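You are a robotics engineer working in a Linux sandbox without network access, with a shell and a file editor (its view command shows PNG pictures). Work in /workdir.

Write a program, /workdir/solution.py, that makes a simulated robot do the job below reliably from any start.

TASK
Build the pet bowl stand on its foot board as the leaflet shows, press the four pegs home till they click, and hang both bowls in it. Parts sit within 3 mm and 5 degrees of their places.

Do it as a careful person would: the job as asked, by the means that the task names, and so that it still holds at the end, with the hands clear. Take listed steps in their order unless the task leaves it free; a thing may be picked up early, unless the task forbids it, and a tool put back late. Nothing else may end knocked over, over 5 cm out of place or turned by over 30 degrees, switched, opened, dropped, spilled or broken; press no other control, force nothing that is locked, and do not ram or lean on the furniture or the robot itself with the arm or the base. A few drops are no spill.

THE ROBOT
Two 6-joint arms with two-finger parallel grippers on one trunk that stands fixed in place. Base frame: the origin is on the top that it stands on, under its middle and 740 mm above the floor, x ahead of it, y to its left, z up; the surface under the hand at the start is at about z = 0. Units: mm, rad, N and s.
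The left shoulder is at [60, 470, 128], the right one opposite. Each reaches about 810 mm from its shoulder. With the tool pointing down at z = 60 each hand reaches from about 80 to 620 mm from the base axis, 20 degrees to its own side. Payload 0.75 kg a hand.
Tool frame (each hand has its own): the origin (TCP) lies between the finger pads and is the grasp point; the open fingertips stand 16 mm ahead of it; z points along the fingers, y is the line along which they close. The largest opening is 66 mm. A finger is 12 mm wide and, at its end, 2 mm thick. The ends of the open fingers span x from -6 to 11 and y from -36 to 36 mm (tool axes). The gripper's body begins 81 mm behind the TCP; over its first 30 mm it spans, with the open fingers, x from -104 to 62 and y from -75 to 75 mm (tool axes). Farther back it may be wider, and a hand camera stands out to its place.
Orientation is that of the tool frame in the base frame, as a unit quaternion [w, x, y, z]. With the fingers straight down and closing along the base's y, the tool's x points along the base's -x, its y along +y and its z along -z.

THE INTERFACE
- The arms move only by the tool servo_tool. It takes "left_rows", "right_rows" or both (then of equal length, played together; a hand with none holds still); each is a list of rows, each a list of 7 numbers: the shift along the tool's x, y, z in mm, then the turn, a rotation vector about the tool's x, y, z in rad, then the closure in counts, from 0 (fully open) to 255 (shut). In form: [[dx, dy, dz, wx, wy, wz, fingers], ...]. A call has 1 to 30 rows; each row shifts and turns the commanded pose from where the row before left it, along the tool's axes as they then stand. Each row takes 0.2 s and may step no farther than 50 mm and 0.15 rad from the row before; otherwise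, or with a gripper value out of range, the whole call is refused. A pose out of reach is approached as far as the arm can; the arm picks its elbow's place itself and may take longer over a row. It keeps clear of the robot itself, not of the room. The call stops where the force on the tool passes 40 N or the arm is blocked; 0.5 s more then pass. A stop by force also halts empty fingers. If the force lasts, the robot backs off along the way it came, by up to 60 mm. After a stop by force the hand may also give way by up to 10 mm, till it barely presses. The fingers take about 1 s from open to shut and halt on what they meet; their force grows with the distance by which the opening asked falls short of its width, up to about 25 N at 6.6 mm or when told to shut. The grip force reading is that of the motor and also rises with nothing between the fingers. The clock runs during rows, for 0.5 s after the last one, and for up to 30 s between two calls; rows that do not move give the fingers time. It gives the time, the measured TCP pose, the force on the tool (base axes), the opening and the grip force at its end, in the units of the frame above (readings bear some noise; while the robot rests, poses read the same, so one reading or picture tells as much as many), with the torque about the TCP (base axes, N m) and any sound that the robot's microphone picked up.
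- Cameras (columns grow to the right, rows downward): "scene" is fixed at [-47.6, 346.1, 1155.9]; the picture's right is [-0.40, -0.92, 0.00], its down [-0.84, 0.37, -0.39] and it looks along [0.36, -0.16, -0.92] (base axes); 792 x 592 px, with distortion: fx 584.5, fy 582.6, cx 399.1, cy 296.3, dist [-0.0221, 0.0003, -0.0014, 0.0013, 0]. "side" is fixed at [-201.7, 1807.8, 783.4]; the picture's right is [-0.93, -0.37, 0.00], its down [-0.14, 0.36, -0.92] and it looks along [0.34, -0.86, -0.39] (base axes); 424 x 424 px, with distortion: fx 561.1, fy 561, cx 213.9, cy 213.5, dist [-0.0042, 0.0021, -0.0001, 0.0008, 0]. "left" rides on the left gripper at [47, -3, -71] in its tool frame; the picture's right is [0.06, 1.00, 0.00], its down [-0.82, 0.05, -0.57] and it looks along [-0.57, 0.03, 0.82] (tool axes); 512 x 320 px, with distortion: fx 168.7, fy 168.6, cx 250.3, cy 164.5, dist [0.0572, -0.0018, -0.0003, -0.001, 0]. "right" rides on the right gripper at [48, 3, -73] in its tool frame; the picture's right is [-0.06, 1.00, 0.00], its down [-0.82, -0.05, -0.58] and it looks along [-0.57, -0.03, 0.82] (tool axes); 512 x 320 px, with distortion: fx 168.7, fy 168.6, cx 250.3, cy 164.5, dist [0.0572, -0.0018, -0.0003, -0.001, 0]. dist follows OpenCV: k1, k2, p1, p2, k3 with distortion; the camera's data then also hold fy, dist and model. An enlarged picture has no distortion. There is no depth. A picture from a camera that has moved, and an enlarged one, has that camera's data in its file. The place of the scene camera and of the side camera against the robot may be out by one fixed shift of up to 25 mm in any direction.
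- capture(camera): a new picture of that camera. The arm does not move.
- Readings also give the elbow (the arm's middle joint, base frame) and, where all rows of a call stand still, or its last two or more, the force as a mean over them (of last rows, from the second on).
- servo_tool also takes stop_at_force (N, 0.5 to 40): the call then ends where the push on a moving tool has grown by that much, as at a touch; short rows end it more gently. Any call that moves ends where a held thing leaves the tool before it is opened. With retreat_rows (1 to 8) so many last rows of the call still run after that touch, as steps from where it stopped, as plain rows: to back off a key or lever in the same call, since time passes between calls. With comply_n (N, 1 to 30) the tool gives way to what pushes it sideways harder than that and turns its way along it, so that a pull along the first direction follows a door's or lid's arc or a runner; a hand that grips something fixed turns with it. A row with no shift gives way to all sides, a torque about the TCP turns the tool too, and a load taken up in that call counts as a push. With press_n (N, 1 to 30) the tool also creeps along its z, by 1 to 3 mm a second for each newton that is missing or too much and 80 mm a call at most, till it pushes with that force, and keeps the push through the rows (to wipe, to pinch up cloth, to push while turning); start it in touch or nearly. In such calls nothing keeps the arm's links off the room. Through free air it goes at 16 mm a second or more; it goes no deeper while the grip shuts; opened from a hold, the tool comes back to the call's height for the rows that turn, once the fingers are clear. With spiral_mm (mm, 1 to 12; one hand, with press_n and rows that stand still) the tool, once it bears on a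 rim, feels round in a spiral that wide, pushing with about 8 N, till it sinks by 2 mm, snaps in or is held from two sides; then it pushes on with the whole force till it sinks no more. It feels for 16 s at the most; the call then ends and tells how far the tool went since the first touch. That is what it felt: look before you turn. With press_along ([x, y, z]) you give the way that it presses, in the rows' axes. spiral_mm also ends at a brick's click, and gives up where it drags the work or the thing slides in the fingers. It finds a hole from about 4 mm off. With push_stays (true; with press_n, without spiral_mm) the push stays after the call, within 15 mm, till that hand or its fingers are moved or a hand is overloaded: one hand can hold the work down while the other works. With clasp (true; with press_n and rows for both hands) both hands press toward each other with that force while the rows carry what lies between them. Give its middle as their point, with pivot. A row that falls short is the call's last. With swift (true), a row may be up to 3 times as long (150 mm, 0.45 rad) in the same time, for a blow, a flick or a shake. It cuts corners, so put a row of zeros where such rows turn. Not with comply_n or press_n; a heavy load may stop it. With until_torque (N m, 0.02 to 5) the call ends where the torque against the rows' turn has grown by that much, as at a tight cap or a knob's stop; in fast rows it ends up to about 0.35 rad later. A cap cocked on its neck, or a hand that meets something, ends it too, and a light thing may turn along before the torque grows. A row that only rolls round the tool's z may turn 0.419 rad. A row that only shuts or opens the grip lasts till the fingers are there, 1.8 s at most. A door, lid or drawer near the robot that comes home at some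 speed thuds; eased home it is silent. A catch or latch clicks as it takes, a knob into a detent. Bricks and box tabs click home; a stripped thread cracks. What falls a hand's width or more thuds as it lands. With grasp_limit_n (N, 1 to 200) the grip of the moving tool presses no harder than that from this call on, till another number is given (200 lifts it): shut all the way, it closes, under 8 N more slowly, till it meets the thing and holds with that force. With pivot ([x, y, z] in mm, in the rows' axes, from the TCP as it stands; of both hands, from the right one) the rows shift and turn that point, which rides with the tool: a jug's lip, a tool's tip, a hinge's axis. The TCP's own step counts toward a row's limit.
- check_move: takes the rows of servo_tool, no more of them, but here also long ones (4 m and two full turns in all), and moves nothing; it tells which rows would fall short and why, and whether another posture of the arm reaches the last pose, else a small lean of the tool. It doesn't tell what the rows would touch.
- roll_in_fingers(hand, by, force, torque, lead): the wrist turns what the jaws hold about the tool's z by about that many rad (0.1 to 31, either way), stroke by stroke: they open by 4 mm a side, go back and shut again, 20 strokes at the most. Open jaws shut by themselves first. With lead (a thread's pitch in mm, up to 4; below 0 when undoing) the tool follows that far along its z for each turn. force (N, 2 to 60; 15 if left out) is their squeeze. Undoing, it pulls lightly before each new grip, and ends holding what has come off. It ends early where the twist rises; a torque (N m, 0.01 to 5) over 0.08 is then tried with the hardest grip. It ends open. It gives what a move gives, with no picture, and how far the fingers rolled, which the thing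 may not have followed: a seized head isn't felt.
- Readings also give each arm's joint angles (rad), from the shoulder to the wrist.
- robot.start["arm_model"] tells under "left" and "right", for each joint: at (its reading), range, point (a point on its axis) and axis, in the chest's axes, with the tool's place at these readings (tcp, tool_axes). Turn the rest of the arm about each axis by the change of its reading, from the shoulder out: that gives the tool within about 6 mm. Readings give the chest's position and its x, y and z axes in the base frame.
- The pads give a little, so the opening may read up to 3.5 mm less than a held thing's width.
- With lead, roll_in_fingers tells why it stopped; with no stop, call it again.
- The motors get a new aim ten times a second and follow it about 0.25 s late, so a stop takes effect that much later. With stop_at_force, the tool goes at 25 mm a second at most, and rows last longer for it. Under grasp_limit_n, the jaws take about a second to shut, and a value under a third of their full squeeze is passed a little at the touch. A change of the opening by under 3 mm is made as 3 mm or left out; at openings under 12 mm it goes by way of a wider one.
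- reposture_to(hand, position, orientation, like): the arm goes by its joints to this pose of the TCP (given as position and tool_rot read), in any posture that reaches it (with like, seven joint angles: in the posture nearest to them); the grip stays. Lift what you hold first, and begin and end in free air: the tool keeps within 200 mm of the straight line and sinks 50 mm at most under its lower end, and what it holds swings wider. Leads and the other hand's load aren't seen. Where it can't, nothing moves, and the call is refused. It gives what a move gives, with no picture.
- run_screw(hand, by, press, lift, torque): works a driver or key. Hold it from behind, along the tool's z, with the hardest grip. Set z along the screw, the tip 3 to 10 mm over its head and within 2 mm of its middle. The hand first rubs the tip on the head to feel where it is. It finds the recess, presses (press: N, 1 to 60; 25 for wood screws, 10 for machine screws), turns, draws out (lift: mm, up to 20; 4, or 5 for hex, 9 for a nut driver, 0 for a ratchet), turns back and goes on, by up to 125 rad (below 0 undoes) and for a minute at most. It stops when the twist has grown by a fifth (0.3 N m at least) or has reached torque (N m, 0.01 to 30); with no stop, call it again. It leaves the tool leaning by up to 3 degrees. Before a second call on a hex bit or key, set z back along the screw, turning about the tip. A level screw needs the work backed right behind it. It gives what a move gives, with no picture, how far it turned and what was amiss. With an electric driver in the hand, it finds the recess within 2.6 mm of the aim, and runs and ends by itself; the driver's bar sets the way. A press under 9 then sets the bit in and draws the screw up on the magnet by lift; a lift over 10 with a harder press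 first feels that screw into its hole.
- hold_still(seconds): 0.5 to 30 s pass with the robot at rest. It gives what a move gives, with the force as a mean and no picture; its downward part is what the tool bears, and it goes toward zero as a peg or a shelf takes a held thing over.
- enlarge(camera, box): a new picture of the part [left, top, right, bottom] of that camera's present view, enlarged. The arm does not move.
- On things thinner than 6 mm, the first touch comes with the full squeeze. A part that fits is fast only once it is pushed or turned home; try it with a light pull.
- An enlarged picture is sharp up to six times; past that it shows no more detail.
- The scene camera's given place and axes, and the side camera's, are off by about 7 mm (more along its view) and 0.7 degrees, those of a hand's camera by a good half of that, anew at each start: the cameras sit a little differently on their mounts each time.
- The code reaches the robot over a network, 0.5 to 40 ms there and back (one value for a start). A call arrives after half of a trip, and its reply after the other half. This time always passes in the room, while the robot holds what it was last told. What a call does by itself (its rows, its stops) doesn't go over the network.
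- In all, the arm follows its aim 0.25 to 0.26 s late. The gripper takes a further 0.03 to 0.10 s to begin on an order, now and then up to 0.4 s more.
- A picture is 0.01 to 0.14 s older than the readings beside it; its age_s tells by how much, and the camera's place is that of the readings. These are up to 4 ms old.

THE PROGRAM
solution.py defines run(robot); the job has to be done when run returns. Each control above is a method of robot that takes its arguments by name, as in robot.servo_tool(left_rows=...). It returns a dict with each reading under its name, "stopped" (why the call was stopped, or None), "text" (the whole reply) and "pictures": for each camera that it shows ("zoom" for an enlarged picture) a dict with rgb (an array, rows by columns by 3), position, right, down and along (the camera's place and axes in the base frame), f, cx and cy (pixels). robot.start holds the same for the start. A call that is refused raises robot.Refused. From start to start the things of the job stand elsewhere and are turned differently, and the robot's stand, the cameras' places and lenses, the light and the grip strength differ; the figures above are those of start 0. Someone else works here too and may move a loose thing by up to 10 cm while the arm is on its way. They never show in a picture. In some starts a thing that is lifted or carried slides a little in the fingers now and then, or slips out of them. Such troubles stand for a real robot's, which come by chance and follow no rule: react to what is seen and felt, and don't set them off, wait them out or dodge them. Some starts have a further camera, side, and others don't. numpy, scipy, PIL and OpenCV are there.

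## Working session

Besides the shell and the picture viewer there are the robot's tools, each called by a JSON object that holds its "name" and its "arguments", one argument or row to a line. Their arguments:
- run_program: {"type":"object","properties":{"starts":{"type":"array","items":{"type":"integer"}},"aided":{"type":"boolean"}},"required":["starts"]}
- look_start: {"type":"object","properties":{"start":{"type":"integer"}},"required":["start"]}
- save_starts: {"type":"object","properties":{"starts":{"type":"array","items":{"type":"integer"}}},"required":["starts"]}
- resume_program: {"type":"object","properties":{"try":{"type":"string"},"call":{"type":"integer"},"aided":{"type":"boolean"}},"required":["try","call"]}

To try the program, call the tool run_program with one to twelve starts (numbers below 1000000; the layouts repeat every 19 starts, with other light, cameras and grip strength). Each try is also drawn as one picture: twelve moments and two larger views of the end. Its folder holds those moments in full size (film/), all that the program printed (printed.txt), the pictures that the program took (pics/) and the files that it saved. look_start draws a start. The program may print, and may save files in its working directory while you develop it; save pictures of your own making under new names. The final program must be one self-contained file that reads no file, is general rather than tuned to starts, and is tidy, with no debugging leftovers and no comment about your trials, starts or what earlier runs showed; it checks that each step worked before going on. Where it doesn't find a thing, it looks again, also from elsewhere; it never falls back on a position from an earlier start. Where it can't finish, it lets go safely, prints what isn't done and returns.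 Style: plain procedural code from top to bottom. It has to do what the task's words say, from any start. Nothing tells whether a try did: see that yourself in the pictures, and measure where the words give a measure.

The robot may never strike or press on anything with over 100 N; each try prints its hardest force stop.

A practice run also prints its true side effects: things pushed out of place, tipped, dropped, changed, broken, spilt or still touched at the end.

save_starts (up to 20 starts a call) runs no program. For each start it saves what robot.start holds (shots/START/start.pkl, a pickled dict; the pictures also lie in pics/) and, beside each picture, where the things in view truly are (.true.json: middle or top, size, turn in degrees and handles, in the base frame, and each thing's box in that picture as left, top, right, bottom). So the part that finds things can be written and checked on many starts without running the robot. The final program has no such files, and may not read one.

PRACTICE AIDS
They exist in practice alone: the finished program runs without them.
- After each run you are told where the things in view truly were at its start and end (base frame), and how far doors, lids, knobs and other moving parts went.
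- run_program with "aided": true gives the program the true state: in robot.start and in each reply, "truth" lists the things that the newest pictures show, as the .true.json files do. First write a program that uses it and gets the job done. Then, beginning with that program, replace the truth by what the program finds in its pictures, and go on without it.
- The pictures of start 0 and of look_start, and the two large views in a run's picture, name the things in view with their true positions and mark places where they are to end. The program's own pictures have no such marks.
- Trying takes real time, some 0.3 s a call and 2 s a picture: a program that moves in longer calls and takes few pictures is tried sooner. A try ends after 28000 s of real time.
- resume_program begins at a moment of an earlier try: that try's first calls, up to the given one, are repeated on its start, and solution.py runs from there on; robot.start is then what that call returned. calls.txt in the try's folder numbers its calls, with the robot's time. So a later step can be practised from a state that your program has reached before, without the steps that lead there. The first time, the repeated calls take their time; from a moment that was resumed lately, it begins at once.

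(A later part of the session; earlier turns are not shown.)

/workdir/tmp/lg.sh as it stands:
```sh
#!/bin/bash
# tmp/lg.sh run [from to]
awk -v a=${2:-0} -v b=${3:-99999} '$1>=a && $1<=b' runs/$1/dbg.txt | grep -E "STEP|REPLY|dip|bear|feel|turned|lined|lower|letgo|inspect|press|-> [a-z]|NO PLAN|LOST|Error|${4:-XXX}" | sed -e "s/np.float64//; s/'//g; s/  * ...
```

```bash
cd /workdir; tmp/lg.sh 023_start0 291 700 | head -70; echo; tmp/lg.sh 023_start7 280 700 | head -60
```

```text
291 331 inspect True [ 0.2 0.6 0.8 -0.1 0.3 -0.2] [0.8] sd [0.2 0.2 0.3 0.2 0.2 0.5]
291 331 STEP {do: pick, hand: left, name: long rail 2, opening: 25, chain: [(left, 4)]} 0.8
302 348 STEP {do: place, hand: left, seat: 5, opening: 41.2, chain: [(left, 152)]} 0.0
310 363 lower None [-1.6 0.4 36.2 -0.1 1.9 -0.1] [40.6 31.8] F [0.2, -1.4, 2.6]
318 367 lined 133.0 tilt 2 [-0.9 0.7 35.9 -0.5 1.6 -0.2] [39.6 32.3] F [0.4, -0.7, -3.8]
319 368 dip 9.3 None [-0.5 0.6 29.6 0.5 2. -0.3] [34.2 25. ] F [-2.5, 3.6, -2.4]
320 370 dip 2.0 None [-0.4 0.3 29.3 0.5 2. -0.3] [34. 24.7] F [-3.1, 3.0, -0.1]
322 370 lower out [1 0] 0 [-0.5 0.4 29.4 0.9 2. -0.2] [34.2 24.7]
323 371 lower None [ 1.6 0.8 26.8 -0.1 2.5 0. ] [32.6 21. ] F [3.2, -6.2, 1.3]
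333 376 lined -133.0 tilt 2 [ 1.1 -0.7 27.6 -0.4 1.8 -0.3] [31.7 23.5] F [-2.3, 2.7, -3.6]
334 378 dip 8.7 None [ 1.6 -0.8 18.7 1. 2.4 -0.2] [24.3 13.1] F [-3.9, 6.0, -1.4]
336 378 lower out [0 0] 0 [ 1.6 -0.8 18.7 1.2 2.4 -0.2] [24.3 13.1]
337 380 lower None [-0.4 -0.1 11.1 0.1 -0.2 0. ] [10.8 11.5] F [4.2, -6.0, 0.4]
339 380 lower out [0 0] 0 [-0.4 0.1 11.2 0.3 -0.2 0. ] [10.7 11.6]
340 382 lower None [-0.5 0.5 3.2 0.1 0.1 -0. ] [3.4 3. ] F [0.0, 0.4, 7.5]
342 382 lower out [0 0] 0 [-0.4 0.6 3. 0.4 -0.1 -0. ] [2.9 3.2]
343 383 lower None [-0.6 0.5 1.7 0.2 0. -0.1] [1.8 1.7] F [0.2, 0.4, 4.0]
345 383 lower out [0 0] 0 [-0.4 0.5 1.9 0.5 0. -0. ] [1.9 1.8]
345 383 letgo [-0.4 0.5 1.9 0.5 0. -0. ] [1.9 1.8] F [0.2, 0.4, 4.0]
351 388 inspect True [-0.3 0.2 -0. 1.6 -0.1 -0.2] [-0.3 0.2] sd [0.3 0.3 0.3 0.7 0.2 0.1]
351 388 STEP {do: pick, hand: left, name: long rail 1, opening: 42, chain: [(left, 6)]} 0.8
363 408 STEP {do: place, hand: left, seat: 6, opening: 41.0, chain: [(left, 152)]} 0.3
370 420 lower None [ 1.1 -0. 35.6 -0.1 -1.8 0.3] [31.5 39.8] F [2.3, -1.3, 3.4]
376 422 lined -133.0 tilt 22 [ 0.7 -0.1 35.1 0.2 -1.7 0.2] [31.1 39.1] F [-2.0, 1.5, -3.0]
377 423 dip 8.1 None [ 0.2 0.6 30. -0.4 -2.6 0.2] [24. 36.] F [-5.9, 3.5, -0.6]
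379 423 lower out [1 1] 1 [-4.5 0.6 28.9 -0.6 -0.1 0.1] [28.7 29.2]
380 425 lower None [ 0.3 1.2 35.6 -0. -1.7 0.2] [31.5 39.6] F [0.0, 0.1, -5.6]
386 426 lined -133.0 tilt 24 [ 0.2 1.4 35.5 0. -1.8 -0.1] [31.4 39.6] F [1.6, 1.3, 0.0]
387 428 dip 8.4 None [ 0.3 1.7 28.9 -0.8 -3.1 -0.1] [21.8 36.1] F [-3.3, 1.5, 0.5]
389 428 lower out [0 1] 0 [ 0.3 1.7 28.8 -0.9 -3. -0.1] [21.9 35.8]
390 430 lower None [-2.4 0. 26.6 -0. -2. 0.1] [22. 31.2] F [6.7, -2.7, 1.0]
399 434 lined 133.0 tilt 23 [-2. -0.7 28.8 0.8 -0.4 0.1] [27.9 29.6] F [1.4, -0.8, 3.4]
400 436 dip 6.6 None [-0.8 -0. 17.6 -0.4 -3.2 0.2] [10.2 25.1] F [-3.1, 2.7, 14.8]
402 436 lower out [1 0] 1 [-0.6 -0.3 14.6 -0.4 6. 0.1] [28.5 0.8]
403 438 lower None [ 1.5 0.4 25.9 0.4 2.3 -0.1] [31.3 20.6] F [-5.9, 2.1, -3.3]
411 441 lined -133.0 tilt 29 [ 1.1 1.1 25.3 0.5 2.8 -0. ] [31.8 18.8] F [-3.6, 1.5, -3.3]
412 443 dip 8.8 None [ 1. 1.5 19.6 -0.3 1.6 -0.2] [23.4 15.8] F [-3.7, 2.1, -0.9]
414 443 lower out [0 0] 1 [ 0.8 1.7 18.3 -0.2 0.9 -0.1] [20.4 16.1]
415 444 lower None [-1.4 0.1 9.2 0.2 0.4 0.2] [10.2 8.3] F [1.0, -0.5, 3.0]
416 444 lower out [0 0] 1 [-1.9 0.1 10.7 0.2 1.3 0.3] [13.7 7.7]
416 444 letgo [-1.9 0.1 10.7 0.2 1.3 0.3] [13.7 7.7] F [1.0, -0.5, 3.0]
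422 449 inspect True [-4.6 0.4 0.6 2.9 -0. 0. ] [0.6 0.7] sd [0.3 0.2 0.2 1. 0.1 0.1]
422 449 make_sure left long rail 1 6 -> beside its seat cpu 0.7
422 449 place . -> beside its seat cpu 6.3
422 449 STEP {do: pick, hand: left, name: long rail 1, opening: 42, chain: [(left, 4)]} 0.5
433 464 STEP {do: place, hand: left, seat: 6, opening: 41.4, chain: [(left, 152)]} 0.5
440 473 lower None [ 0.3 0.2 36.5 -0. -1.8 -0. ] [32.3 40.6] F [-0.6, -1.1, 4.7]
448 476 lined -133.0 tilt 2 [ 0.9 0.6 35.2 -0.1 -1.3 0.1] [32.2 38.3] F [-1.5, 3.0, -3.2]
449 478 dip 9.2 None [ 0.4 1.2 29. -1.1 -2.5 0.2] [23.2 34.9] F [-3.0, 2.6, -1.9]
451 478 lower out [0 1] 0 [ 2.7 0.9 29.2 -1.4 -2.5 0.4] [23.5 35. ]
452 480 lower None [-1.7 -0.5 27. -0.2 -2.2 0.2] [21.8 32.3] F [3.7, -4.8, 2.2]
458 481 lined 133.0 tilt 4 [-1.6 0.2 29.8 0.9 -0.9 0.1] [27.7 31.8] F [3.9, -4.2, 1.7]
459 483 dip 8.8 None [-1.1 -0.4 17.4 -1. -3.2 -0.1] [10.1 24.8] F [-3.7, 2.5, 17.0]
461 483 lower out [1 0] 1 [-1.6 -0.1 14.1 -1.1 6. -0. ] [28. 0.3]
462 485 lower None [ 0.7 0.3 26.9 -0.5 2.2 -0.2] [32. 21.8] F [-5.8, 2.6, -4.2]
469 487 lined -133.0 tilt 7 [ 1.1 -0.1 25. 0.1 2.9 -0. ] [31.7 18.3] F [5.0, -2.9, -0.9]
470 489 dip 8.7 None [ 1.7 -0.5 17.2 -1.2 1.6 -0.5] [20.8 13.6] F [-0.9, 0.5, 1.0]
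472 489 lower out [0 0] 0 [ 1.9 -0.6 17.4 -1.3 1.7 -0.5] [21.3 13.5]
473 491 lower None [-0.2 -0.1 10.5 -0.3 0.2 -0.1] [11. 9.9] F [-0.1, 0.5, 10.8]
475 491 lower out [0 0] 0 [-0.3 -0.4 10.2 -0.4 0.3 -0. ] [10.9 9.6]
476 493 lower None [-0.3 -0.3 3.2 -0.3 0.1 0.1] [3.5 2.9] F [-0.7, 1.1, 7.9]
478 493 lower out [0 0] 0 [-0.3 -0.6 3.2 -0.4 -0.2 0.1] [2.7 3.8]
479 494 lower None [-0.3 -0.6 2.8 0.1 0.3 0.2] [3.4 2.2] F [6.1, -2.0, 4.9]
481 494 lower out [0 0] 0 [-0.3 -0.8 2.9 0. -0.2 0.1] [2.3 3.5]
481 494 letgo [-0.3 -0.8 2.9 0. -0.2 0.1] [2.3 3.5] F [6.1, -2.0, 4.9]
487 498 inspect True [ 2. -0.6 -0.3 -2.8 -0.3 0.1] [-1. 0.3] sd [0.3 0.2 0.3 0.8 0.2 0.1]
487 498 STEP {do: pick, hand: left, name: end rail 1, opening: 42, chain: [(left, 1)]} 0.4
501 518 STEP {do: place, hand: left, seat: 7, opening: 40.8, chain: [(left, 60)]} 0.2
509 533 lower None [-0.5 0. 36.7 -0.2 -4.5 -0.4] [32.4 41. ] F [-1.5, 0.1, 2.6]
515 534 lined -54.0 tilt 14 [-0.3 -0.3 36.6 0.1 -5.2 -0.4] [31.8 41.6] F [-1.7, 1.4, -0.5]

281 326 inspect True [ 0.2 0. 1.1 -0.1 0.1 -0.3] [1.1] sd [0.3 0.6 0.4 0.3 0.3 0.6]
281 326 STEP {do: pick, hand: left, name: long rail 1, opening: 42, chain: [(left, 0)]} 0.0
292 344 STEP {do: place, hand: left, seat: 6, opening: 41.3, chain: [(left, 152)]} 0.0
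299 356 lower None [-0.4 0.2 37.4 -0. 2. -0.2] [42.1 32.6] F [0.0, 0.4, 4.7]
305 357 lined 133.0 tilt 2 [-0.4 0.1 36.2 0.8 1.7 0.1] [40.2 32.2] F [2.3, -5.4, 2.2]
306 359 dip 9.2 None [-0.8 0. 27.2 -1.7 2.2 -0. ] [32.3 22.2] F [-1.3, 0.6, 2.0]
308 359 lower out [1 0] 0 [-0.7 0.1 27.1 -1.9 2.2 -0.1] [32.2 22.1]
309 361 lower None [ 1.4 0.7 25.4 0.2 2.4 -0.1] [31. 19.9] F [3.8, -4.8, 2.1]
315 362 lined -133.0 tilt 2 [ 1.4 0.7 25.8 0.9 1.9 -0.1] [30.2 21.3] F [2.5, -5.9, 1.9]
316 364 dip 7.2 None [ 1.6 0. 16.9 -1.4 2.2 -0. ] [22. 11.8] F [1.2, 0.9, 2.4]
318 364 lower out [0 0] 0 [ 1.4 -0. 17.2 -1.5 2.1 -0. ] [22.2 12.3]
319 366 lower None [-0. 0.1 8.9 -0.1 0. -0.1] [9. 8.8] F [2.8, -6.7, 2.8]
321 366 lower out [0 0] 0 [ 0.1 0.2 8.9 -0.3 0. -0. ] [8.9 8.8]
322 367 lower None [ 0.3 0. 0.9 -0.2 -0. -0.1] [0.9 1. ] F [0.4, -0.9, 5.2]
324 367 lower out [0 0] 0 [ 0.2 -0.1 1. -0.4 -0. -0.1] [1. 1.1]
324 367 letgo [ 0.2 -0.1 1. -0.4 -0. -0.1] [1. 1.1] F [0.4, -0.9, 5.2]
330 372 inspect True [ 3.4 0. 0.1 -0.8 -0.1 0.1] [-0. 0.3] sd [0.5 0.2 0.3 0.7 0.2 0.1]
330 372 STEP {do: pick, hand: right, name: long rail 2, opening: 42, chain: [(right, 136), (left, 0)]} 2.4
341 389 STEP {do: pass, hand: right, chain: [(right, 152), (left, 40)]} 1.6
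355 412 STEP {do: place, hand: left, seat: 5, opening: 40.9, chain: [(left, 152)]} 0.3
362 424 lower None [-0.2 -0.3 37.8 0. -1.5 0. ] [34.3 41.4] F [1.4, 0.7, 3.2]
376 433 lined -133.0 tilt 18 [ 0.2 1.2 37.3 -1.2 -2.1 0.4] [32.4 42.3] F [-0.2, 0.8, -5.7]
377 435 dip 9.4 None [-0.5 -1.2 28.3 0.2 -1.7 0.4] [24.5 32.2] F [-3.7, 6.6, -0.7]
379 435 lower out [1 1] 1 [-0.7 -1. 27.7 0.4 -0.1 0.3] [27.4 28. ]
380 436 lower None [ 1. 0.2 36.1 0.1 -1.9 0.2] [31.7 40.5] F [0.3, -1.0, -6.0]
387 439 lined -133.0 tilt 17 [ 0.7 2.2 35.1 -0.7 -1.8 0.3] [30.9 39.4] F [4.7, -6.7, 0.6]
388 440 dip 7.9 None [ 0.6 2.1 27.5 0.6 -1.3 0.2] [24.4 30.6] F [-3.0, 3.5, 3.4]
390 440 lower out [1 1] 1 [ 0.7 2.2 27.9 0.8 0. 0.1] [28. 27.9]
391 442 lower None [ 0.7 -1.9 37. -0.1 -1.7 0. ] [33. 40.9] F [0.5, 1.6, -5.9]
404 451 lined -133.0 tilt 15 [ 0.4 -0.9 37.2 -0.6 -2. 0.4] [32.6 41.8] F [-5.3, 6.4, -3.7]
405 452 dip 9.6 None [ 0.3 -1.5 29. 0.9 -1.8 0.3] [24.8 33.2] F [-3.4, 4.3, -0.2]
406 453 dip 1.8 None [ 0.4 -2. 27.4 1.1 -1.7 0.3] [23.3 31.4] F [-2.4, 4.7, 0.9]
408 453 lower out [1 1] 1 [ 0.5 -2. 27.9 1.2 0.2 0.4] [28.3 27.5]
409 455 lower None [ 0.3 2.8 35.8 0.2 -1.9 0.1] [31.4 40.3] F [5.0, -6.4, -0.8]
414 455 lined -133.0 tilt 13 [ 0. 3.4 35.7 0.1 -1.9 0.1] [31.3 40.1] F [5.0, -6.4, -0.8]
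415 458 dip 8.3 None [-0.4 4.6 27.5 1.7 -1.7 -0.1] [23.5 31.5] F [0.3, 0.8, 5.9]
417 458 lower out [1 1] 1 [-0.1 4.2 27.9 1.9 0.1 0.1] [28.1 27.7]
418 460 lower None [ 1. -2.4 36.5 -0.1 -1.7 -0. ] [32.6 40.5] F [0.5, -0.5, -3.8]
423 460 lined -133.0 tilt 12 [ 0.7 -2.2 36.6 -0.1 -1.7 0. ] [32.8 40.5] F [0.5, -0.5, -3.8]
424 462 dip 9.8 None [ 0.8 -3.1 28.9 1.2 -1.6 0.1] [25.2 32.6] F [-3.0, 6.3, 1.0]
425 463 dip 2.2 None [ 0.7 -3.5 27.8 1.4 -1.6 0.1] [24.1 31.4] F [-2.7, 5.3, -0.9]
427 463 lower out [1 1] 1 [ 0.8 -3.6 28.2 1.5 0. 0.1] [28.2 28.2]
428 465 lower None [ 0.9 1. 36.3 0. -1.9 0. ] [31.9 40.8] F [6.2, -7.2, 1.4]
439 472 lined -133.0 tilt 10 [ 0.5 1.4 35.2 -0.4 -1.8 0.1] [31. 39.4] F [1.4, -0.5, 2.8]
440 473 dip 8.0 None [ 0.3 1.8 26. 1.3 -1.7 0.1] [22.1 29.9] F [-0.2, 0.9, 0.2]
442 473 lower out [0 1] 0 [ 0.2 1.8 26. 1.5 -1.6 0.1] [22.2 29.8]
443 475 lower None [-1.3 0.1 26.9 -0.1 -2.3 0. ] [21.6 32.3] F [4.6, -6.8, 0.2]
448 475 lined 133.0 tilt 9 [-1.2 0.2 27. -0. -2.3 0.1] [21.7 32.2] F [4.6, -6.8, 0.2]
449 477 dip 9.2 None [-1.4 0.8 18.3 1.5 -2.2 0.2] [13.2 23.4] F [0.5, -1.0, 1.8]
451 477 lower out [0 0] 0 [-1.3 0.8 18.2 1.6 -2.2 0.2] [13. 23.3]
452 479 lower None [-0.3 -0.3 8.7 0.2 0.1 0.3] [8.8 8.5] F [3.3, -4.3, 1.8]
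454 479 lower out [0 0] 1 [-0.2 -0.3 8.4 0.2 -1. 0.3] [ 6. 10.8]
454 479 letgo [-0.2 -0.3 8.4 0.2 -1. 0.3] [ 6. 10.8] F [3.3, -4.3, 1.8]
460 483 inspect True [ 4.4 0.4 0.4 2.7 -0. -0. ] [0.4 0.4] sd [0.5 0.2 0.2 0.7 0.2 0.1]
460 483 make_sure left long rail 2 5 -> beside its seat cpu 0.7
460 483 place . -> beside its seat cpu 10.5
460 483 STEP {do: pick, hand: left, name: long rail 2, opening: 42, chain: [(left, 0)]} 0.5
463 490 close_in left long rail 2 . 42 -> turned otherwise 
463 490 pick . -> turned otherwise 
463 490 STEP {do: pick, hand: left, name: long rail 2, opening: 42, chain: [(left, 19), (right, 38), (left, 0)]} 5.0
```

```bash
cd /workdir; ls runs/023_start9/dbg | awk -F. '$1>=480 && $1<=548' | tr '\n' ' '; awk '$1>=484 && $1<=497' runs/023_start9/dbg.txt | cut -c1-170; cat tmp/crop.py tmp/mos.py
```

```text
480.jpg 482.jpg 483.jpg 485.jpg 486.jpg 487.jpg 489.jpg 490.jpg 492.jpg 493.jpg 495.jpg 496.jpg 498.jpg 499.jpg 500.jpg 503.jpg 504.jpg 506.jpg 507.jpg 509.jpg 510.jpg 511.jpg 513.jpg 514.jpg 516.jpg 517.jpg 519.jpg 520.jpg 522.jpg 523.jpg 524.jpg 530.jpg 531.jpg 534.jpg 535.jpg 537.jpg 538.jpg 539.jpg 541.jpg 542.jpg 545.jpg 546.jpg 484   539 slide left . 0.1 -> None 
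484   539   lower None [-2.6 -0.7 27.  -0.3 -5.1  0.2] [22.2 31.9] F [0.0, 6.7, -2.3]
485   539    obs right board False 0.26 [ 0.9 -0.3 -0.2 -0.1 -0.3 -0.1] prior [0.6 0.7 0.7 0.2 0.2 0.2]
485   539    obs right leg 2 False 0.19 [ 0.1  0.5 -0.7 -0.  -0.1  0.2] prior [0.6 0.6 0.7 0.3 0.3 0.5]
485   539    obs right end rail 2 True 0.67 [-0.   0.4  0.2 -0.   0.   0.1] prior [0.4 0.4 0.4 0.5 0.3 0.2]
486   539    obs left  board False 0.62 [-0.   0.3 -0.9  0.1  0.2  0.1] prior [0.3 0.5 0.7 0.2 0.2 0.2]
486   539    obs left  leg 2 False 0.32 [-0.1  0.3  0.1 -0.1 -0.   0.3] prior [0.5 0.4 0.7 0.3 0.3 0.6]
486   539    obs left  end rail 2 True 0.91 [ 0.1  0.1  0.1  0.  -0.1 -0.1] prior [0.2 0.2 0.3 0.5 0.3 0.2]
486   539    obs left  long rail 2 False 0.01 [-0.  0. -0. -0. -0. -0.] prior [0.4 0.5 0.7 0.4 0.2 0.2]
487   539    obs scene board True 1.00 [ 0.  -0.1  0.   0.  -0.  -0. ] prior [0.2 0.1 0.3 0.1 0.1 0.1]
488   540   settle True 1 [-0.6  0.6 -0.5 -0.8  0.4 -0.2] -> [-0.3  0.1  0.4 -0.9  0.4 -0.2]
489   540    obs right board False 0.26 [ 0.9 -0.3 -0.1 -0.1 -0.3 -0. ] prior [0.6 0.7 0.7 0.2 0.2 0.2]
489   540    obs right leg 2 False 0.22 [ 0.2  0.5 -0.6 -0.  -0.1  0.3] prior [0.6 0.6 0.7 0.3 0.3 0.5]
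489   540    obs right end rail 2 False 0.64 [-0.   0.  -0.1 -0.1 -0.1  0. ] prior [0.3 0.4 0.4 0.5 0.3 0.2]
490   540    obs left  board True 0.70 [-0.2  0.3 -0.3  0.   0.1  0. ] prior [0.4 0.5 0.7 0.2 0.2 0.2]
490   540    obs left  leg 2 False 0.26 [-0.1  0.1  0.1 -0.1 -0.   0.1] prior [0.5 0.3 0.7 0.3 0.3 0.5]
490   540    obs left  end rail 2 True 0.93 [-0.   0.   0.2  0.   0.1 -0.1] prior [0.1 0.2 0.2 0.5 0.3 0.2]
490   540   settle True 0 [-0.5  0.2  0.3 -0.8  0.5 -0.2] -> [-0.5  0.2  0.3 -0.8  0.5 -0.2]
490   540   lined 54.0 tilt 5 [-2.2 -0.4 26.2 -0.3 -5.1  0.2] [21.4 31.2] F [-1.2, -4.3, 1.6]
491   542   dip 8.2 None [-1.6 -0.5 17.7 -0.9 -6.8  0.3] [11.4 24.1] F [1.2, -0.1, 4.8]
492   542    obs right board False 0.25 [ 0.7 -0.3 -0.1 -0.1 -0.3 -0.1] prior [0.6 0.7 0.7 0.2 0.2 0.2]
492   542    obs right end rail 2 False 0.54 [ -0.7   0.3  -0.4   0.2 -10.    0.3] prior [0.8 0.5 0.8 0.5 4.  0.4]
493   542    obs left  board False 0.46 [-0.3 -0.2 -0.9  0.   0.3 -0.1] prior [0.3 0.5 0.7 0.2 0.2 0.2]
493   542    obs left  end rail 2 False 0.64 [-0.2  0.1  2.1 -0.   0.1  0.4] prior [0.7 0.2 0.7 0.5 4.  0.3]
493   542    obs left  long rail 2 False 0.02 [-0.1  0.1 -0.2 -0.  -0.1 -0.1] prior [0.4 0.5 0.7 0.4 0.2 0.2]
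493   542   lower out [0 0] 0 [-1.6 -0.5 17.7 -0.9 -6.8  0.3] [11.4 24.1]
494   545 slide left . 0.1 -> None 
494   545   lower None [-2.4 -0.5 12.8  0.1  0.7  0.1] [13.5 12.2] F [-0.2, -7.7, 6.3]
495   545    obs right board False 0.26 [ 0.7 -0.4 -0.2 -0.1 -0.2 -0.1] prior [0.6 0.7 0.7 0.2 0.2 0.2]
495   545    obs right end rail 2 True 0.69 [ -1.    0.6   0.6   0.1 -22.6   0.3] prior [1.1 0.6 1.1 0.5 5.7 0.5]
496   545    obs left  board False 0.61 [-0.5  0.2 -0.2  0.   0.1 -0. ] prior [0.4 0.7 0.7 0.2 0.2 0.2]
496   545    obs left  leg 2 False 0.21 [-0.1 -0.3 -0.2  0.1 -0.   0.1] prior [0.6 0.5 0.7 0.3 0.3 0.6]
496   545    obs left  end rail 2 True 0.95 [ 0.3 -0.1  0.1 -0.3 -0.1 -0.3] prior [0.6 0.2 0.7 0.5 0.8 0.4]
496   545    obs left  long rail 2 False 0.01 [ 0.1 -0.   0.1 -0.   0.   0. ] prior [0.5 0.6 0.7 0.4 0.2 0.2]
496   545   lower out [0 1] 1 [ -3.1  -0.2  13.6   0.1 -21.6   0.3] [-5.4 34.6]
497   549 slide left . 0.1 -> None 
497   549   lower None [-2.8 -0.4 26.8  0.1 -5.2  0. ] [21.9 31.7] F [-1.6, -6.5, 2.5]
import cv2,numpy as np,sys,glob
run=sys.argv[1]; x0,y0,x1,y1=map(int,sys.argv[2].split(',')); ims=[]
ns=sys.argv[3:]
for n in ns:
    f=glob.glob(f'runs/{run}/dbg/{int(n):03d}.jpg'); im=cv2.imread(f[0])[y0:y1,x0:x1]
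    k=min(1900/min(len(ns),4)/im.shape[1],500/im.shape[0]); im=cv2.resize(im,None,fx=k,fy=k,interpolation=cv2.INTER_CUBIC); cv2.putText(im,n,(5,22),0,.7,(0,255,0),2); ims.append(im)
c=min(len(ns),4)
while len(ims)%c: ims.append(ims[0]*0)
cv2.imwrite('tmp/o.png',np.vstack([np.hstack(ims[i:i+c]) for i in range(0,len(ims),c)]))
import cv2,numpy as np,sys,glob
run=sys.argv[1]; ns=sys.argv[2:]; ims=[]
for n in ns:
    f=glob.glob(f'runs/{run}/dbg/{int(n):03d}.jpg') or glob.glob(f'runs/{run}/pics/{int(n):03d}_*.png'); im=cv2.imread(f[0])
    W,H=(960,600) if len(ns)<=4 else (640,400)
    k=min(W/im.shape[1],H/im.shape[0]); im=cv2.resize(im,None,fx=k,fy=k,interpolation=cv2.INTER_AREA); o=np.zeros((H,W,3),np.uint8); o[:im.shape[0],:im.shape[1]]=im[:H,:W]
    cv2.putText(o,n,(5,22),0,.7,(0,255,0),2); ims.append(o)
c=2 if len(ns)<=4 else 3
while len(ims)%c: ims.append(ims[0]*0)
cv2.imwrite('tmp/o.png',np.vstack([np.hstack(ims[i:i+c]) for i in range(0,len(ims),c)]))
```

```bash
cd /workdir; python3 tmp/mos.py 023_start9 489 490 492 496
```

```text
(no output)
```

View /workdir/tmp/o.png

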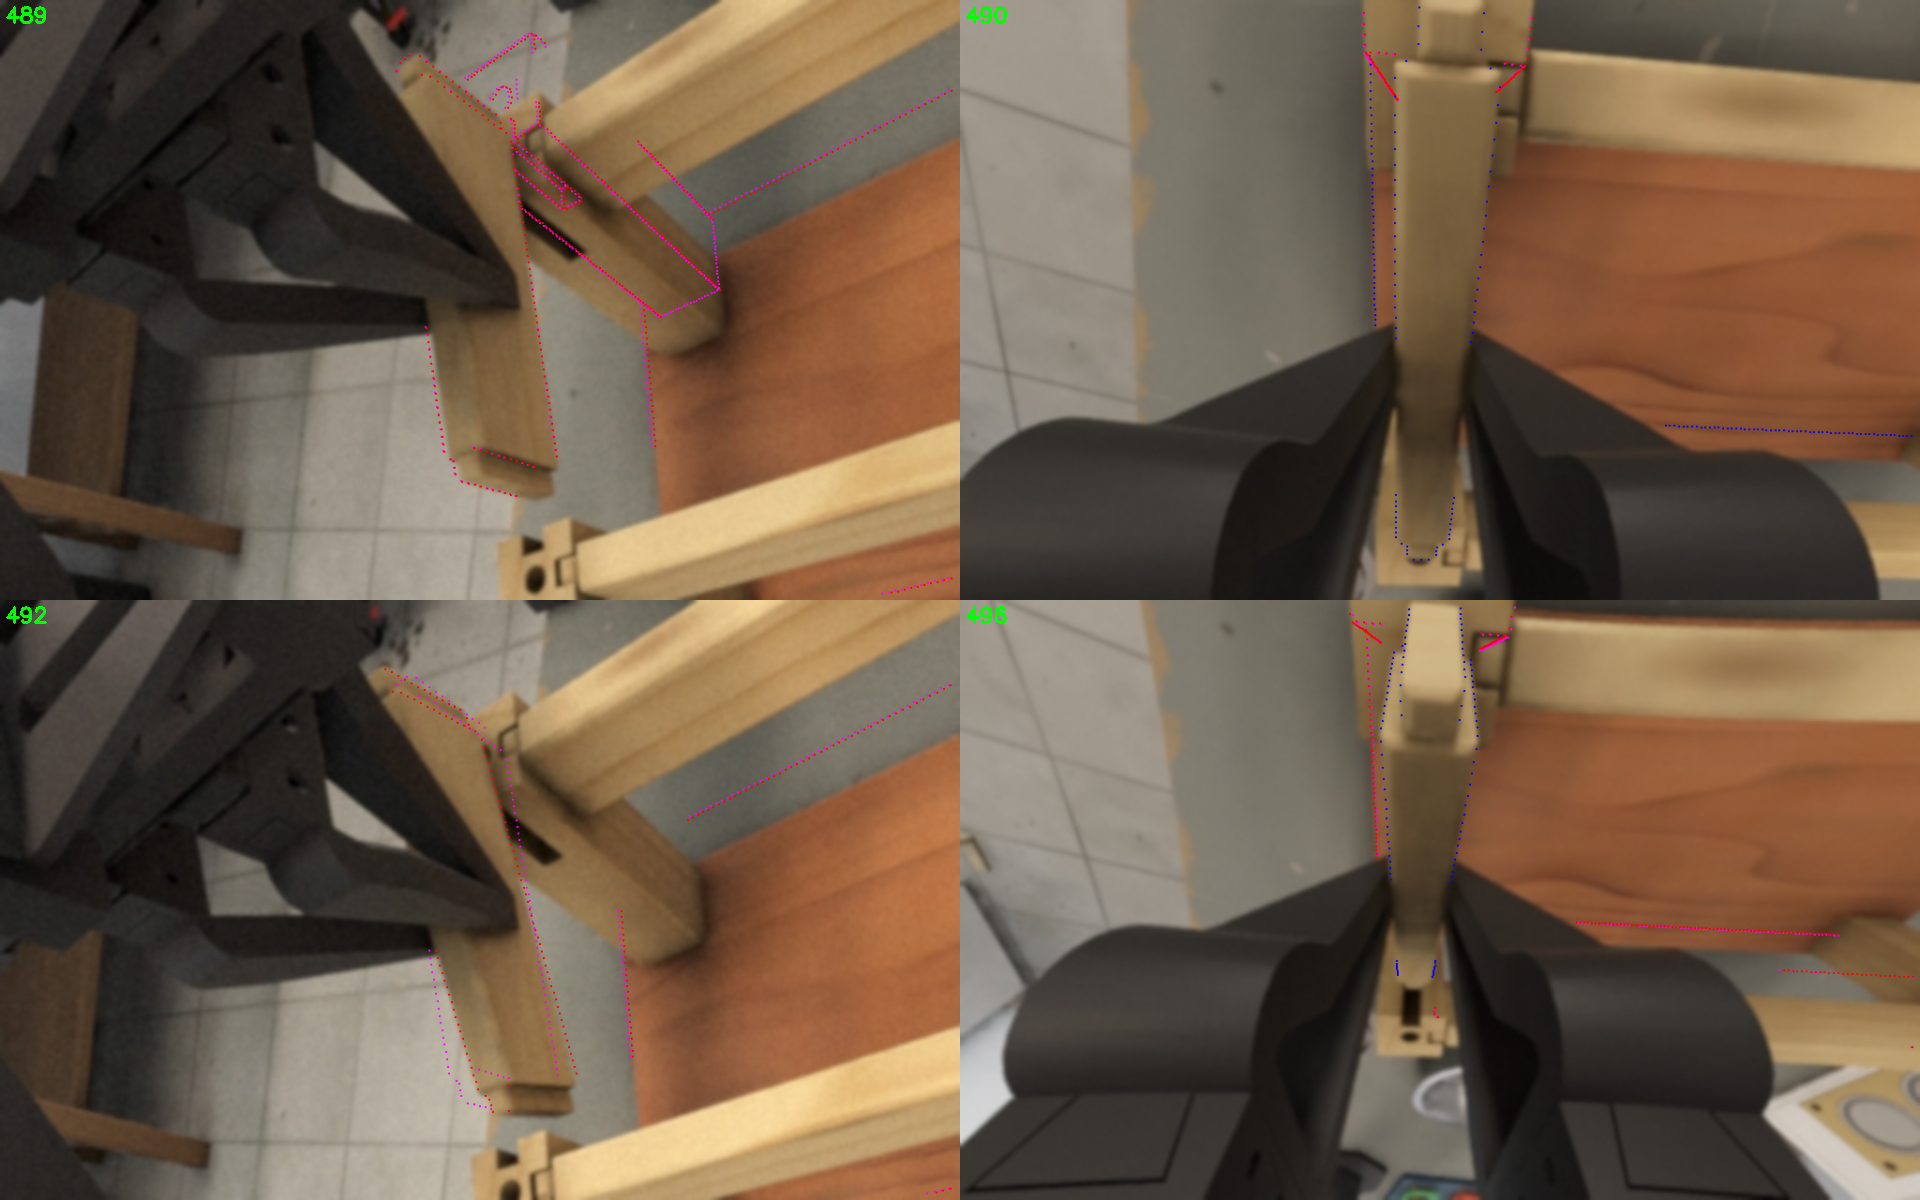

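```bash
cd /workdir; awk '$1>=425 && $1<=483' runs/023_start9/dbg.txt | grep -E "obs .* (board|leg)|STEP|travel|REPLY|watch" | cut -c1-150; grep -n "part " runs/023_start9/dbg.txt | tail -20 | cut -c1-120; ls runs/023_start9
```

```text
426   467    obs right board True 0.68 [-0.  -0.  -0.1 -0.  -0.  -0. ] prior [0.2 0.2 0.2 0.1 0.1 0.1]
427   467    obs left  board True 0.99 [-0.1 -0.2  0.1 -0.   0.1 -0.1] prior [0.3 0.2 0.3 0.1 0.1 0.1]
431   472    obs right board True 0.69 [-0.2  0.2 -0.   0.  -0.  -0. ] prior [0.8 0.7 0.3 0.1 0.1 0.2]
431   472    obs right leg 2 True 0.81 [-0.2  0.2  0.2 -0.3 -0.1  0.4] prior [0.8 0.9 0.3 0.7 0.7 0.8]
431   472    obs right leg 1 True 0.92 [ 0.3  0.3 -0.  -0.2  0.7 -0.5] prior [0.8 0.7 0.3 0.7 0.7 0.8]
432   472    obs left  board True 0.92 [ 1.2  0.5 -0.1  0.  -0.1 -0. ] prior [1.2 1.1 0.9 0.3 0.2 0.3]
432   472    obs left  leg 2 True 0.85 [ 0.5 -0.3 -0.   0.  -0.  -0.1] prior [0.5 0.6 0.6 0.3 0.4 0.6]
433   472    obs scene board False 0.35 [-0.6 -0.2 -0.1 -0.  -0.   0.1] prior [0.4 0.3 0.2 0.1 0.1 0.1]
433   472    obs scene leg 1 True 0.96 [-0.8  0.3  0.   0.3 -0.4  0.1] prior [0.4 0.5 0.3 0.4 0.3 0.7]
435   480 travel left . -> None 
437   489 travel right . -> None 
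443   489 STEP {'do': 'pick', 'hand': 'left', 'name': 'end rail 2', 'opening': 42, 'chain': [('left', 0)]} 0.0
444   494 travel right . -> None 
445   498 travel left . -> None 
461   510    obs scene board True 0.91 [-0.1  0.  -0.5  0.  -0.2  0. ] prior [1.  1.  0.3 0.1 0.1 1. ]
461   510 STEP {'do': 'place', 'hand': 'left', 'seat': 7, 'opening': 40.9, 'chain': [('left', 60)]} 0.0
462   514 travel right . -> None 
464   523 travel left . -> None 
465   523    obs left  board False 0.66 [-0.2 -1.6 -1.1 -0.1  0.3 -0.2] prior [1.  1.1 0.9 0.2 0.2 0.2]
466   528 travel right . -> None 
466   528 watch right end rail 2 7 . -> True 
467   528    obs left  board False 0.61 [-0.3  1.  -1.2  0.2  0.3  0. ] prior [1.  1.1 1.  0.2 0.2 0.2]
467   528    obs left  leg 2 True 0.92 [-0.9  0.3  1.3 -0.1  0.   0. ] prior [1.  1.  0.9 0.4 0.4 0.6]
468   528    obs scene board True 0.96 [ 0. -0.  0.  0. -0. -0.] prior [0.2 0.2 0.3 0.1 0.1 0.1]
468   528    obs scene leg 3 False 0.24 [ 0.7  0.   0.1 -0.   0.3  0.2] prior [0.3 0.3 0.4 0.2 0.2 0.5]
469   528    obs right board False 0.58 [-3.7 -7.5 -6.3 -1.7  0.6  0.4] prior [1.3 1.1 1.  0.3 0.2 0.2]
469   528    obs right leg 3 False 0.39 [ -3.9 -10.6  -2.2  -0.4   0.1   1.1] prior [1.1 1.2 1.1 0.3 0.3 0.5]
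469   528    obs right leg 2 False 0.82 [ 8.3 -6.4 -4.8  0.2 -0.4  1.2] prior [1.2 1.4 1.4 0.3 0.4 0.6]
471   531    obs right board False 0.26 [ 1.3 -0.4 -0.3 -0.1 -0.3 -0.1] prior [0.8 0.8 0.7 0.2 0.2 0.2]
471   531    obs right leg 3 False 0.17 [ 0.9 -0.2 -1.   0.  -0.1  0.1] prior [0.8 0.7 0.7 0.3 0.3 0.5]
471   531    obs right leg 2 False 0.25 [ 0.7  0.5 -1.2 -0.  -0.2  0.4] prior [0.7 0.8 0.9 0.3 0.3 0.6]
472   531    obs left  board False 0.62 [-0.3  0.3 -1.   0.1  0.3  0. ] prior [0.7 0.7 0.8 0.2 0.2 0.2]
472   531    obs left  leg 2 False 0.31 [-0.1  0.2  0.5 -0.  -0.   0.1] prior [0.5 0.5 0.6 0.3 0.3 0.6]
473   531    obs scene board True 1.00 [ 0.  -0.1  0.   0.  -0.  -0. ] prior [0.2 0.1 0.3 0.1 0.1 0.1]
473   531    obs scene leg 3 False 0.41 [ 0.6  0.1  0.1 -0.   0.3  0.2] prior [0.3 0.3 0.4 0.2 0.2 0.5]
479   536    obs right board False 0.27 [ 0.8 -0.1 -0.2 -0.  -0.2 -0.1] prior [0.8 0.8 0.7 0.2 0.2 0.2]
479   536    obs right leg 3 False 0.18 [ 0.7  0.3 -0.6 -0.  -0.1  0.2] prior [0.7 0.7 0.7 0.3 0.3 0.5]
479   536    obs right leg 2 False 0.17 [-0.1  0.8 -0.3  0.3  0.2  0.5] prior [0.7 0.7 0.8 0.3 0.3 0.6]
480   536    obs left  board True 0.72 [-0.1  0.1 -0.1  0.   0.   0. ] prior [0.7 0.8 0.8 0.2 0.2 0.2]
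480   536    obs left  leg 2 False 0.35 [-0.   0.2  0.2 -0.1  0.   0.1] prior [0.4 0.3 0.7 0.3 0.3 0.5]
482   538    obs right board False 0.27 [ 0.8 -0.2 -0.1 -0.1 -0.3 -0.1] prior [0.6 0.7 0.7 0.2 0.2 0.2]
482   538    obs right leg 2 False 0.26 [ 0.2  0.5 -0.6  0.  -0.1  0.2] prior [0.6 0.6 0.7 0.3 0.3 0.6]
483   538    obs left  board False 0.58 [-0.1  0.1 -0.9  0.   0.3  0.1] prior [0.3 0.5 0.7 0.2 0.2 0.2]
483   538    obs left  leg 2 False 0.31 [-0.2  0.3  0.4 -0.1 -0.   0. ] prior [0.5 0.4 0.7 0.3 0.3 0.6]
1210:548   585   part board [153.9 238.8  12.1] [-0.  0.  1.] None 
1211:548   585   part holder [485.1 194.8  10.1] [-0. -0.  1.] None 
1212:548   585   part end rail 1 [366.1 650.1  13.9] [ 0. -0.  1.] None 
1213:548   585   part cross rail [ 505.9 -247.1   10. ] [0. 0. 1.] None 
1214:548   585   part long rail 1 [137.  301.6 101.4] [ 0. -0.  1.] board 
1215:548   585   part end rail 2 [ 11.5 199.  159. ] [0.1 0.  1. ] left 
1216:548   585   part leg 1 [276.6 340.2  60.6] [-0. -0.  1.] board 
1217:548   585   part leg 2 [ -3.2 264.3  61.3] [-0. -0.  1.] board 
1218:548   585   part leg 3 [ 31.4 137.   60.9] [-0.  0.  1.] board 
1219:548   585   part top [336.5 452.8   7. ] [ 0. -0.  1.] None 
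1220:548   585   part long rail 2 [171.7 174.8 100.2] [-0. -0.  1.] board 
1221:548   585   part leg 4 [311.2 213.   60.1] [ 0. -0.  1.] board 
1222:548   585   part bowl 1 [161.9 -79.4  20.5] [-0.  0.  1.] None 
1223:548   585   part bowl 2 [ 400.5 -108.4   20.4] [-0. -0.  1.] None 
1224:548   585   part peg 1 [486. 217.  25.] [ 0. -0.  1.] None 
1225:548   585   part peg 2 [487.7 260.8  24.9] [ 0. -0.  1.] None 
1226:548   585   part peg 3 [369.5   0.5   7.5] [-1.  -0.   0.2] None 
1227:548   585   part peg 4 [440.   16.9   7.4] [-1.   0.   0.1] None 
calls.pkl
calls.txt
ck_111.pkl
ck_122.pkl
ck_139.pkl
ck_171.pkl
ck_182.pkl
ck_186.pkl
ck_199.pkl
ck_233.pkl
ck_245.pkl
ck_259.pkl
ck_295.pkl
ck_306.pkl
ck_348.pkl
ck_351.pkl
ck_360.pkl
ck_371.pkl
ck_391.pkl
ck_443.pkl
ck_461.pkl
ck_51.pkl
ck_548.pkl
ck_61.pkl
ck_65.pkl
ck_77.pkl
dbg
dbg.txt
film
film.png
pics
printed.txt
solution.py
```

```bash
cd /workdir; awk '$1>=433 && $1<=470' runs/023_start9/dbg.txt | cut -c1-150 | head -70;  python3 tmp/mos.py 023_start9 433 461 468 469
```

```text
433   472    obs scene board False 0.35 [-0.6 -0.2 -0.1 -0.  -0.   0.1] prior [0.4 0.3 0.2 0.1 0.1 0.1]
433   472    obs scene leg 1 True 0.96 [-0.8  0.3  0.   0.3 -0.4  0.1] prior [0.4 0.5 0.3 0.4 0.3 0.7]
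433   472    obs scene long rail 1 True 1.00 [ 0.2 -0.3 -0.1  0.2 -0.   0.1] prior [0.3 0.4 0.4 1.  0.2 0.2]
433   472   inspect True [ 0.   0.7  1.  -0.  -0.2  0.1] [0.6 1.3] sd [0.3 0.3 0.3 0.9 0.2 0.1]
433   472 make_sure left long rail 1 6 -> None cpu 0.6
433   472 place . -> None cpu 4.3
433   472 SEATED
435   480 travel left . -> None 
437   489 travel right . -> None 
443   489    obs scene holder True 0.97 [ 0.1 -0.2  0.2 -0.1  0.  -0. ] prior [0.1 0.1 0.3 0.1 0.1 0.1]
443   489    obs scene end rail 1 True 1.00 [ 0.   0.1  0.  -0.  -0.  -0. ] prior [0.2 0.2 0.4 0.1 0.1 0.2]
443   489    obs scene cross rail True 0.96 [ 0.1 -0.1 -0.   0.1 -0.  -0. ] prior [0.2 0.2 0.5 0.1 0.1 0.1]
443   489    obs scene end rail 2 True 0.99 [-0.1 -0.   0.   0.  -0.  -0. ] prior [0.2 0.2 0.4 0.1 0.1 0.2]
443   489    obs scene top True 0.89 [ 0.2  0.   0.4 -0.2 -0.3 -0.1] prior [0.1 0.1 0.3 0.1 0.1 0. ]
443   489    obs scene bowl 1 True 1.00 [-0.  0. -0.  0.  0.  0.] prior [0.1 0.2 0.3 0.1 0.1 1. ]
443   489    obs scene bowl 2 True 1.00 [-0.  0. -0. -0.  0. -0.] prior [0.1 0.2 0.4 0.1 0.1 1. ]
443   489    obs scene peg 1 True 0.87 [ 0.  -0.  -0.  -0.1 -0.1  0. ] prior [0.4 0.4 0.5 1.2 1.3 1. ]
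443   489    obs scene peg 2 True 0.87 [ 0.  -0.   0.  -0.1 -0.1  0. ] prior [0.4 0.4 0.5 1.2 1.3 1. ]
443   489    obs scene peg 3 True 0.80 [ 0.   0.   0.1  0.  -0.3  0. ] prior [0.4 0.2 0.2 0.6 1.1 1.4]
443   489    obs scene peg 4 True 0.79 [ 0.  -0.  -0.  -0.   0.3 -0. ] prior [0.4 0.2 0.2 0.6 0.9 1.4]
443   489 survey -> None cpu 1.0
443   489 CHECKPOINT place
443   489 STEP {'do': 'pick', 'hand': 'left', 'name': 'end rail 2', 'opening': 42, 'chain': [('left', 0)]} 0.0
444   494 travel right . -> None 
445   498 travel left . -> None 
446   498    obs left  end rail 2 True 0.89 [ 1.6  2.2  3.8  0.3 -0.2  0.2] prior [0.9 0.9 0.9 0.3 0.2 0.3]
446   498    obs left  top True 0.98 [ 0.8 -0.8 -2.  -0.3 -0.2 -0.1] prior [0.4 0.4 0.7 0.2 0.2 0.2]
446   498    obs left  end rail 1 True 0.72 [ 0.5  1.4 -2.9  0.4  0.4  0.3] prior [0.3 0.3 0.6 0.2 0.2 0.2]
447   500 slide left . 0.4 -> None 
448   500    obs left  end rail 2 True 0.92 [ 0.4  0.4  0.9 -0.   0.1  0.1] prior [0.4 0.4 0.4 0.2 0.2 0.2]
448   500    obs left  top True 0.87 [ 0.7 -0.4 -0.7 -0.   0.1  0. ] prior [0.3 0.3 0.5 0.2 0.2 0.1]
448   500    obs left  end rail 1 False 0.39 [ 0.1  0.7 -1.3  0.1  0.1  0.1] prior [0.2 0.2 0.4 0.2 0.2 0.2]
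449   501 slide left . 0.1 -> None 
450   501    obs left  end rail 2 True 0.91 [-0.5  0.  -0.  -0.   0.   0.1] prior [0.3 0.3 0.4 0.2 0.2 0.2]
450   501    obs left  end rail 1 False 0.38 [ 0.   0.6 -1.3  0.2  0.1  0. ] prior [0.3 0.3 0.4 0.2 0.2 0.2]
451   502   settle True 1 [-0.4  0.2 -1.5 -0.1  0.2  0.1] -> [ 0.3  0.3  0.6  0.  -0.2  0.1]
451   502 close_in left end rail 2 . 42 -> None 
452   504 grip left 0 -> 12.9 
452   504 take left end rail 2 . -> True 
453   505 slide left . 0.3 -> None 
454   505    obs left  end rail 2 True 1.00 [-0.2  0.1 -1.6 -0.1  0.7  0.2] prior [1.8 0.4 1.8 0.7 2.8 1.2]
454   505    obs left  top True 0.90 [-0.5  0.3  0.1  0.1 -0.   0. ] prior [0.6 0.5 0.6 0.2 0.2 0.1]
454   505    obs left  end rail 1 True 0.98 [ 0.2  0.4 -0.9  0.1  0.1  0.1] prior [0.4 0.3 0.5 0.2 0.2 0.2]
454   505 pick . -> None 
461   510    obs scene holder True 0.97 [ 0.1 -0.1  0.2 -0.1  0.  -0. ] prior [0.1 0.1 0.3 0.1 0.1 0.1]
461   510    obs scene end rail 1 True 1.00 [ 0.  -0.1  0.1 -0.  -0.  -0. ] prior [0.1 0.1 0.4 0.1 0.1 0.1]
461   510    obs scene cross rail True 0.99 [ 0.2 -0.1 -0.   0.1 -0.  -0. ] prior [0.2 0.2 0.5 0.1 0.1 0.1]
461   510    obs scene top True 0.89 [ 0.2  0.1  0.3 -0.1 -0.3 -0.1] prior [0.1 0.1 0.3 0.1 0.1 0. ]
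461   510    obs scene bowl 1 True 1.00 [ 0.  0.  0.  0.  0. -0.] prior [0.1 0.2 0.3 0.1 0.1 1. ]
461   510    obs scene bowl 2 True 1.00 [ 0.  0. -0. -0.  0. -0.] prior [0.1 0.2 0.4 0.1 0.1 1. ]
461   510    obs scene peg 1 True 0.85 [ 0.   0.  -0.  -0.1 -0.1  0. ] prior [0.4 0.4 0.4 1.2 1.3 1. ]
461   510    obs scene peg 2 True 0.87 [ 0.  -0.   0.  -0.1 -0.1 -0. ] prior [0.4 0.4 0.4 1.2 1.3 1. ]
461   510    obs scene peg 3 True 0.79 [ 0.   0.   0.  -0.  -0.4 -0. ] prior [0.4 0.2 0.2 0.5 1.1 1.4]
461   510    obs scene peg 4 True 0.78 [ 0.  -0.  -0.   0.1  0.3  0. ] prior [0.4 0.1 0.2 0.5 0.9 1.4]
461   510    obs scene board True 0.91 [-0.1  0.  -0.5  0.  -0.2  0. ] prior [1.  1.  0.3 0.1 0.1 1. ]
461   510 survey -> None cpu 1.0
461   510 CHECKPOINT pick
461   510 STEP {'do': 'place', 'hand': 'left', 'seat': 7, 'opening': 40.9, 'chain': [('left', 60)]} 0.0
462   514 travel right . -> None 
464   523 travel left . -> None 
465   523    obs left  end rail 2 True 0.90 [-0.1 -0.1 -0.6  0.   0.7  0. ] prior [1.5 0.3 1.5 0.7 2.1 0.4]
465   523    obs left  long rail 1 False 0.06 [ 0.  -1.1  0.1  0.1  0.   0. ] prior [0.9 1.  1.  1.  0.3 0.3]
465   523    obs left  board False 0.66 [-0.2 -1.6 -1.1 -0.1  0.3 -0.2] prior [1.  1.1 0.9 0.2 0.2 0.2]
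466   528 travel right . -> None 
466   528 watch right end rail 2 7 . -> True 
467   528    obs left  board False 0.61 [-0.3  1.  -1.2  0.2  0.3  0. ] prior [1.  1.1 1.  0.2 0.2 0.2]
467   528    obs left  leg 2 True 0.92 [-0.9  0.3  1.3 -0.1  0.   0. ] prior [1.  1.  0.9 0.4 0.4 0.6]
467   528    obs left  end rail 2 True 0.92 [ 0.  -0.   0.  -0.  -0.1 -0. ] prior [0.2 0.2 0.5 0.7 0.6 0.3]
467   528    obs left  long rail 1 False 0.04 [ 0.1 -0.4  0.   0.1  0.   0.1] prior [0.5 0.7 0.9 1.  0.3 0.3]
468   528    obs scene board True 0.96 [ 0. -0.  0.  0. -0. -0.] prior [0.2 0.2 0.3 0.1 0.1 0.1]
```

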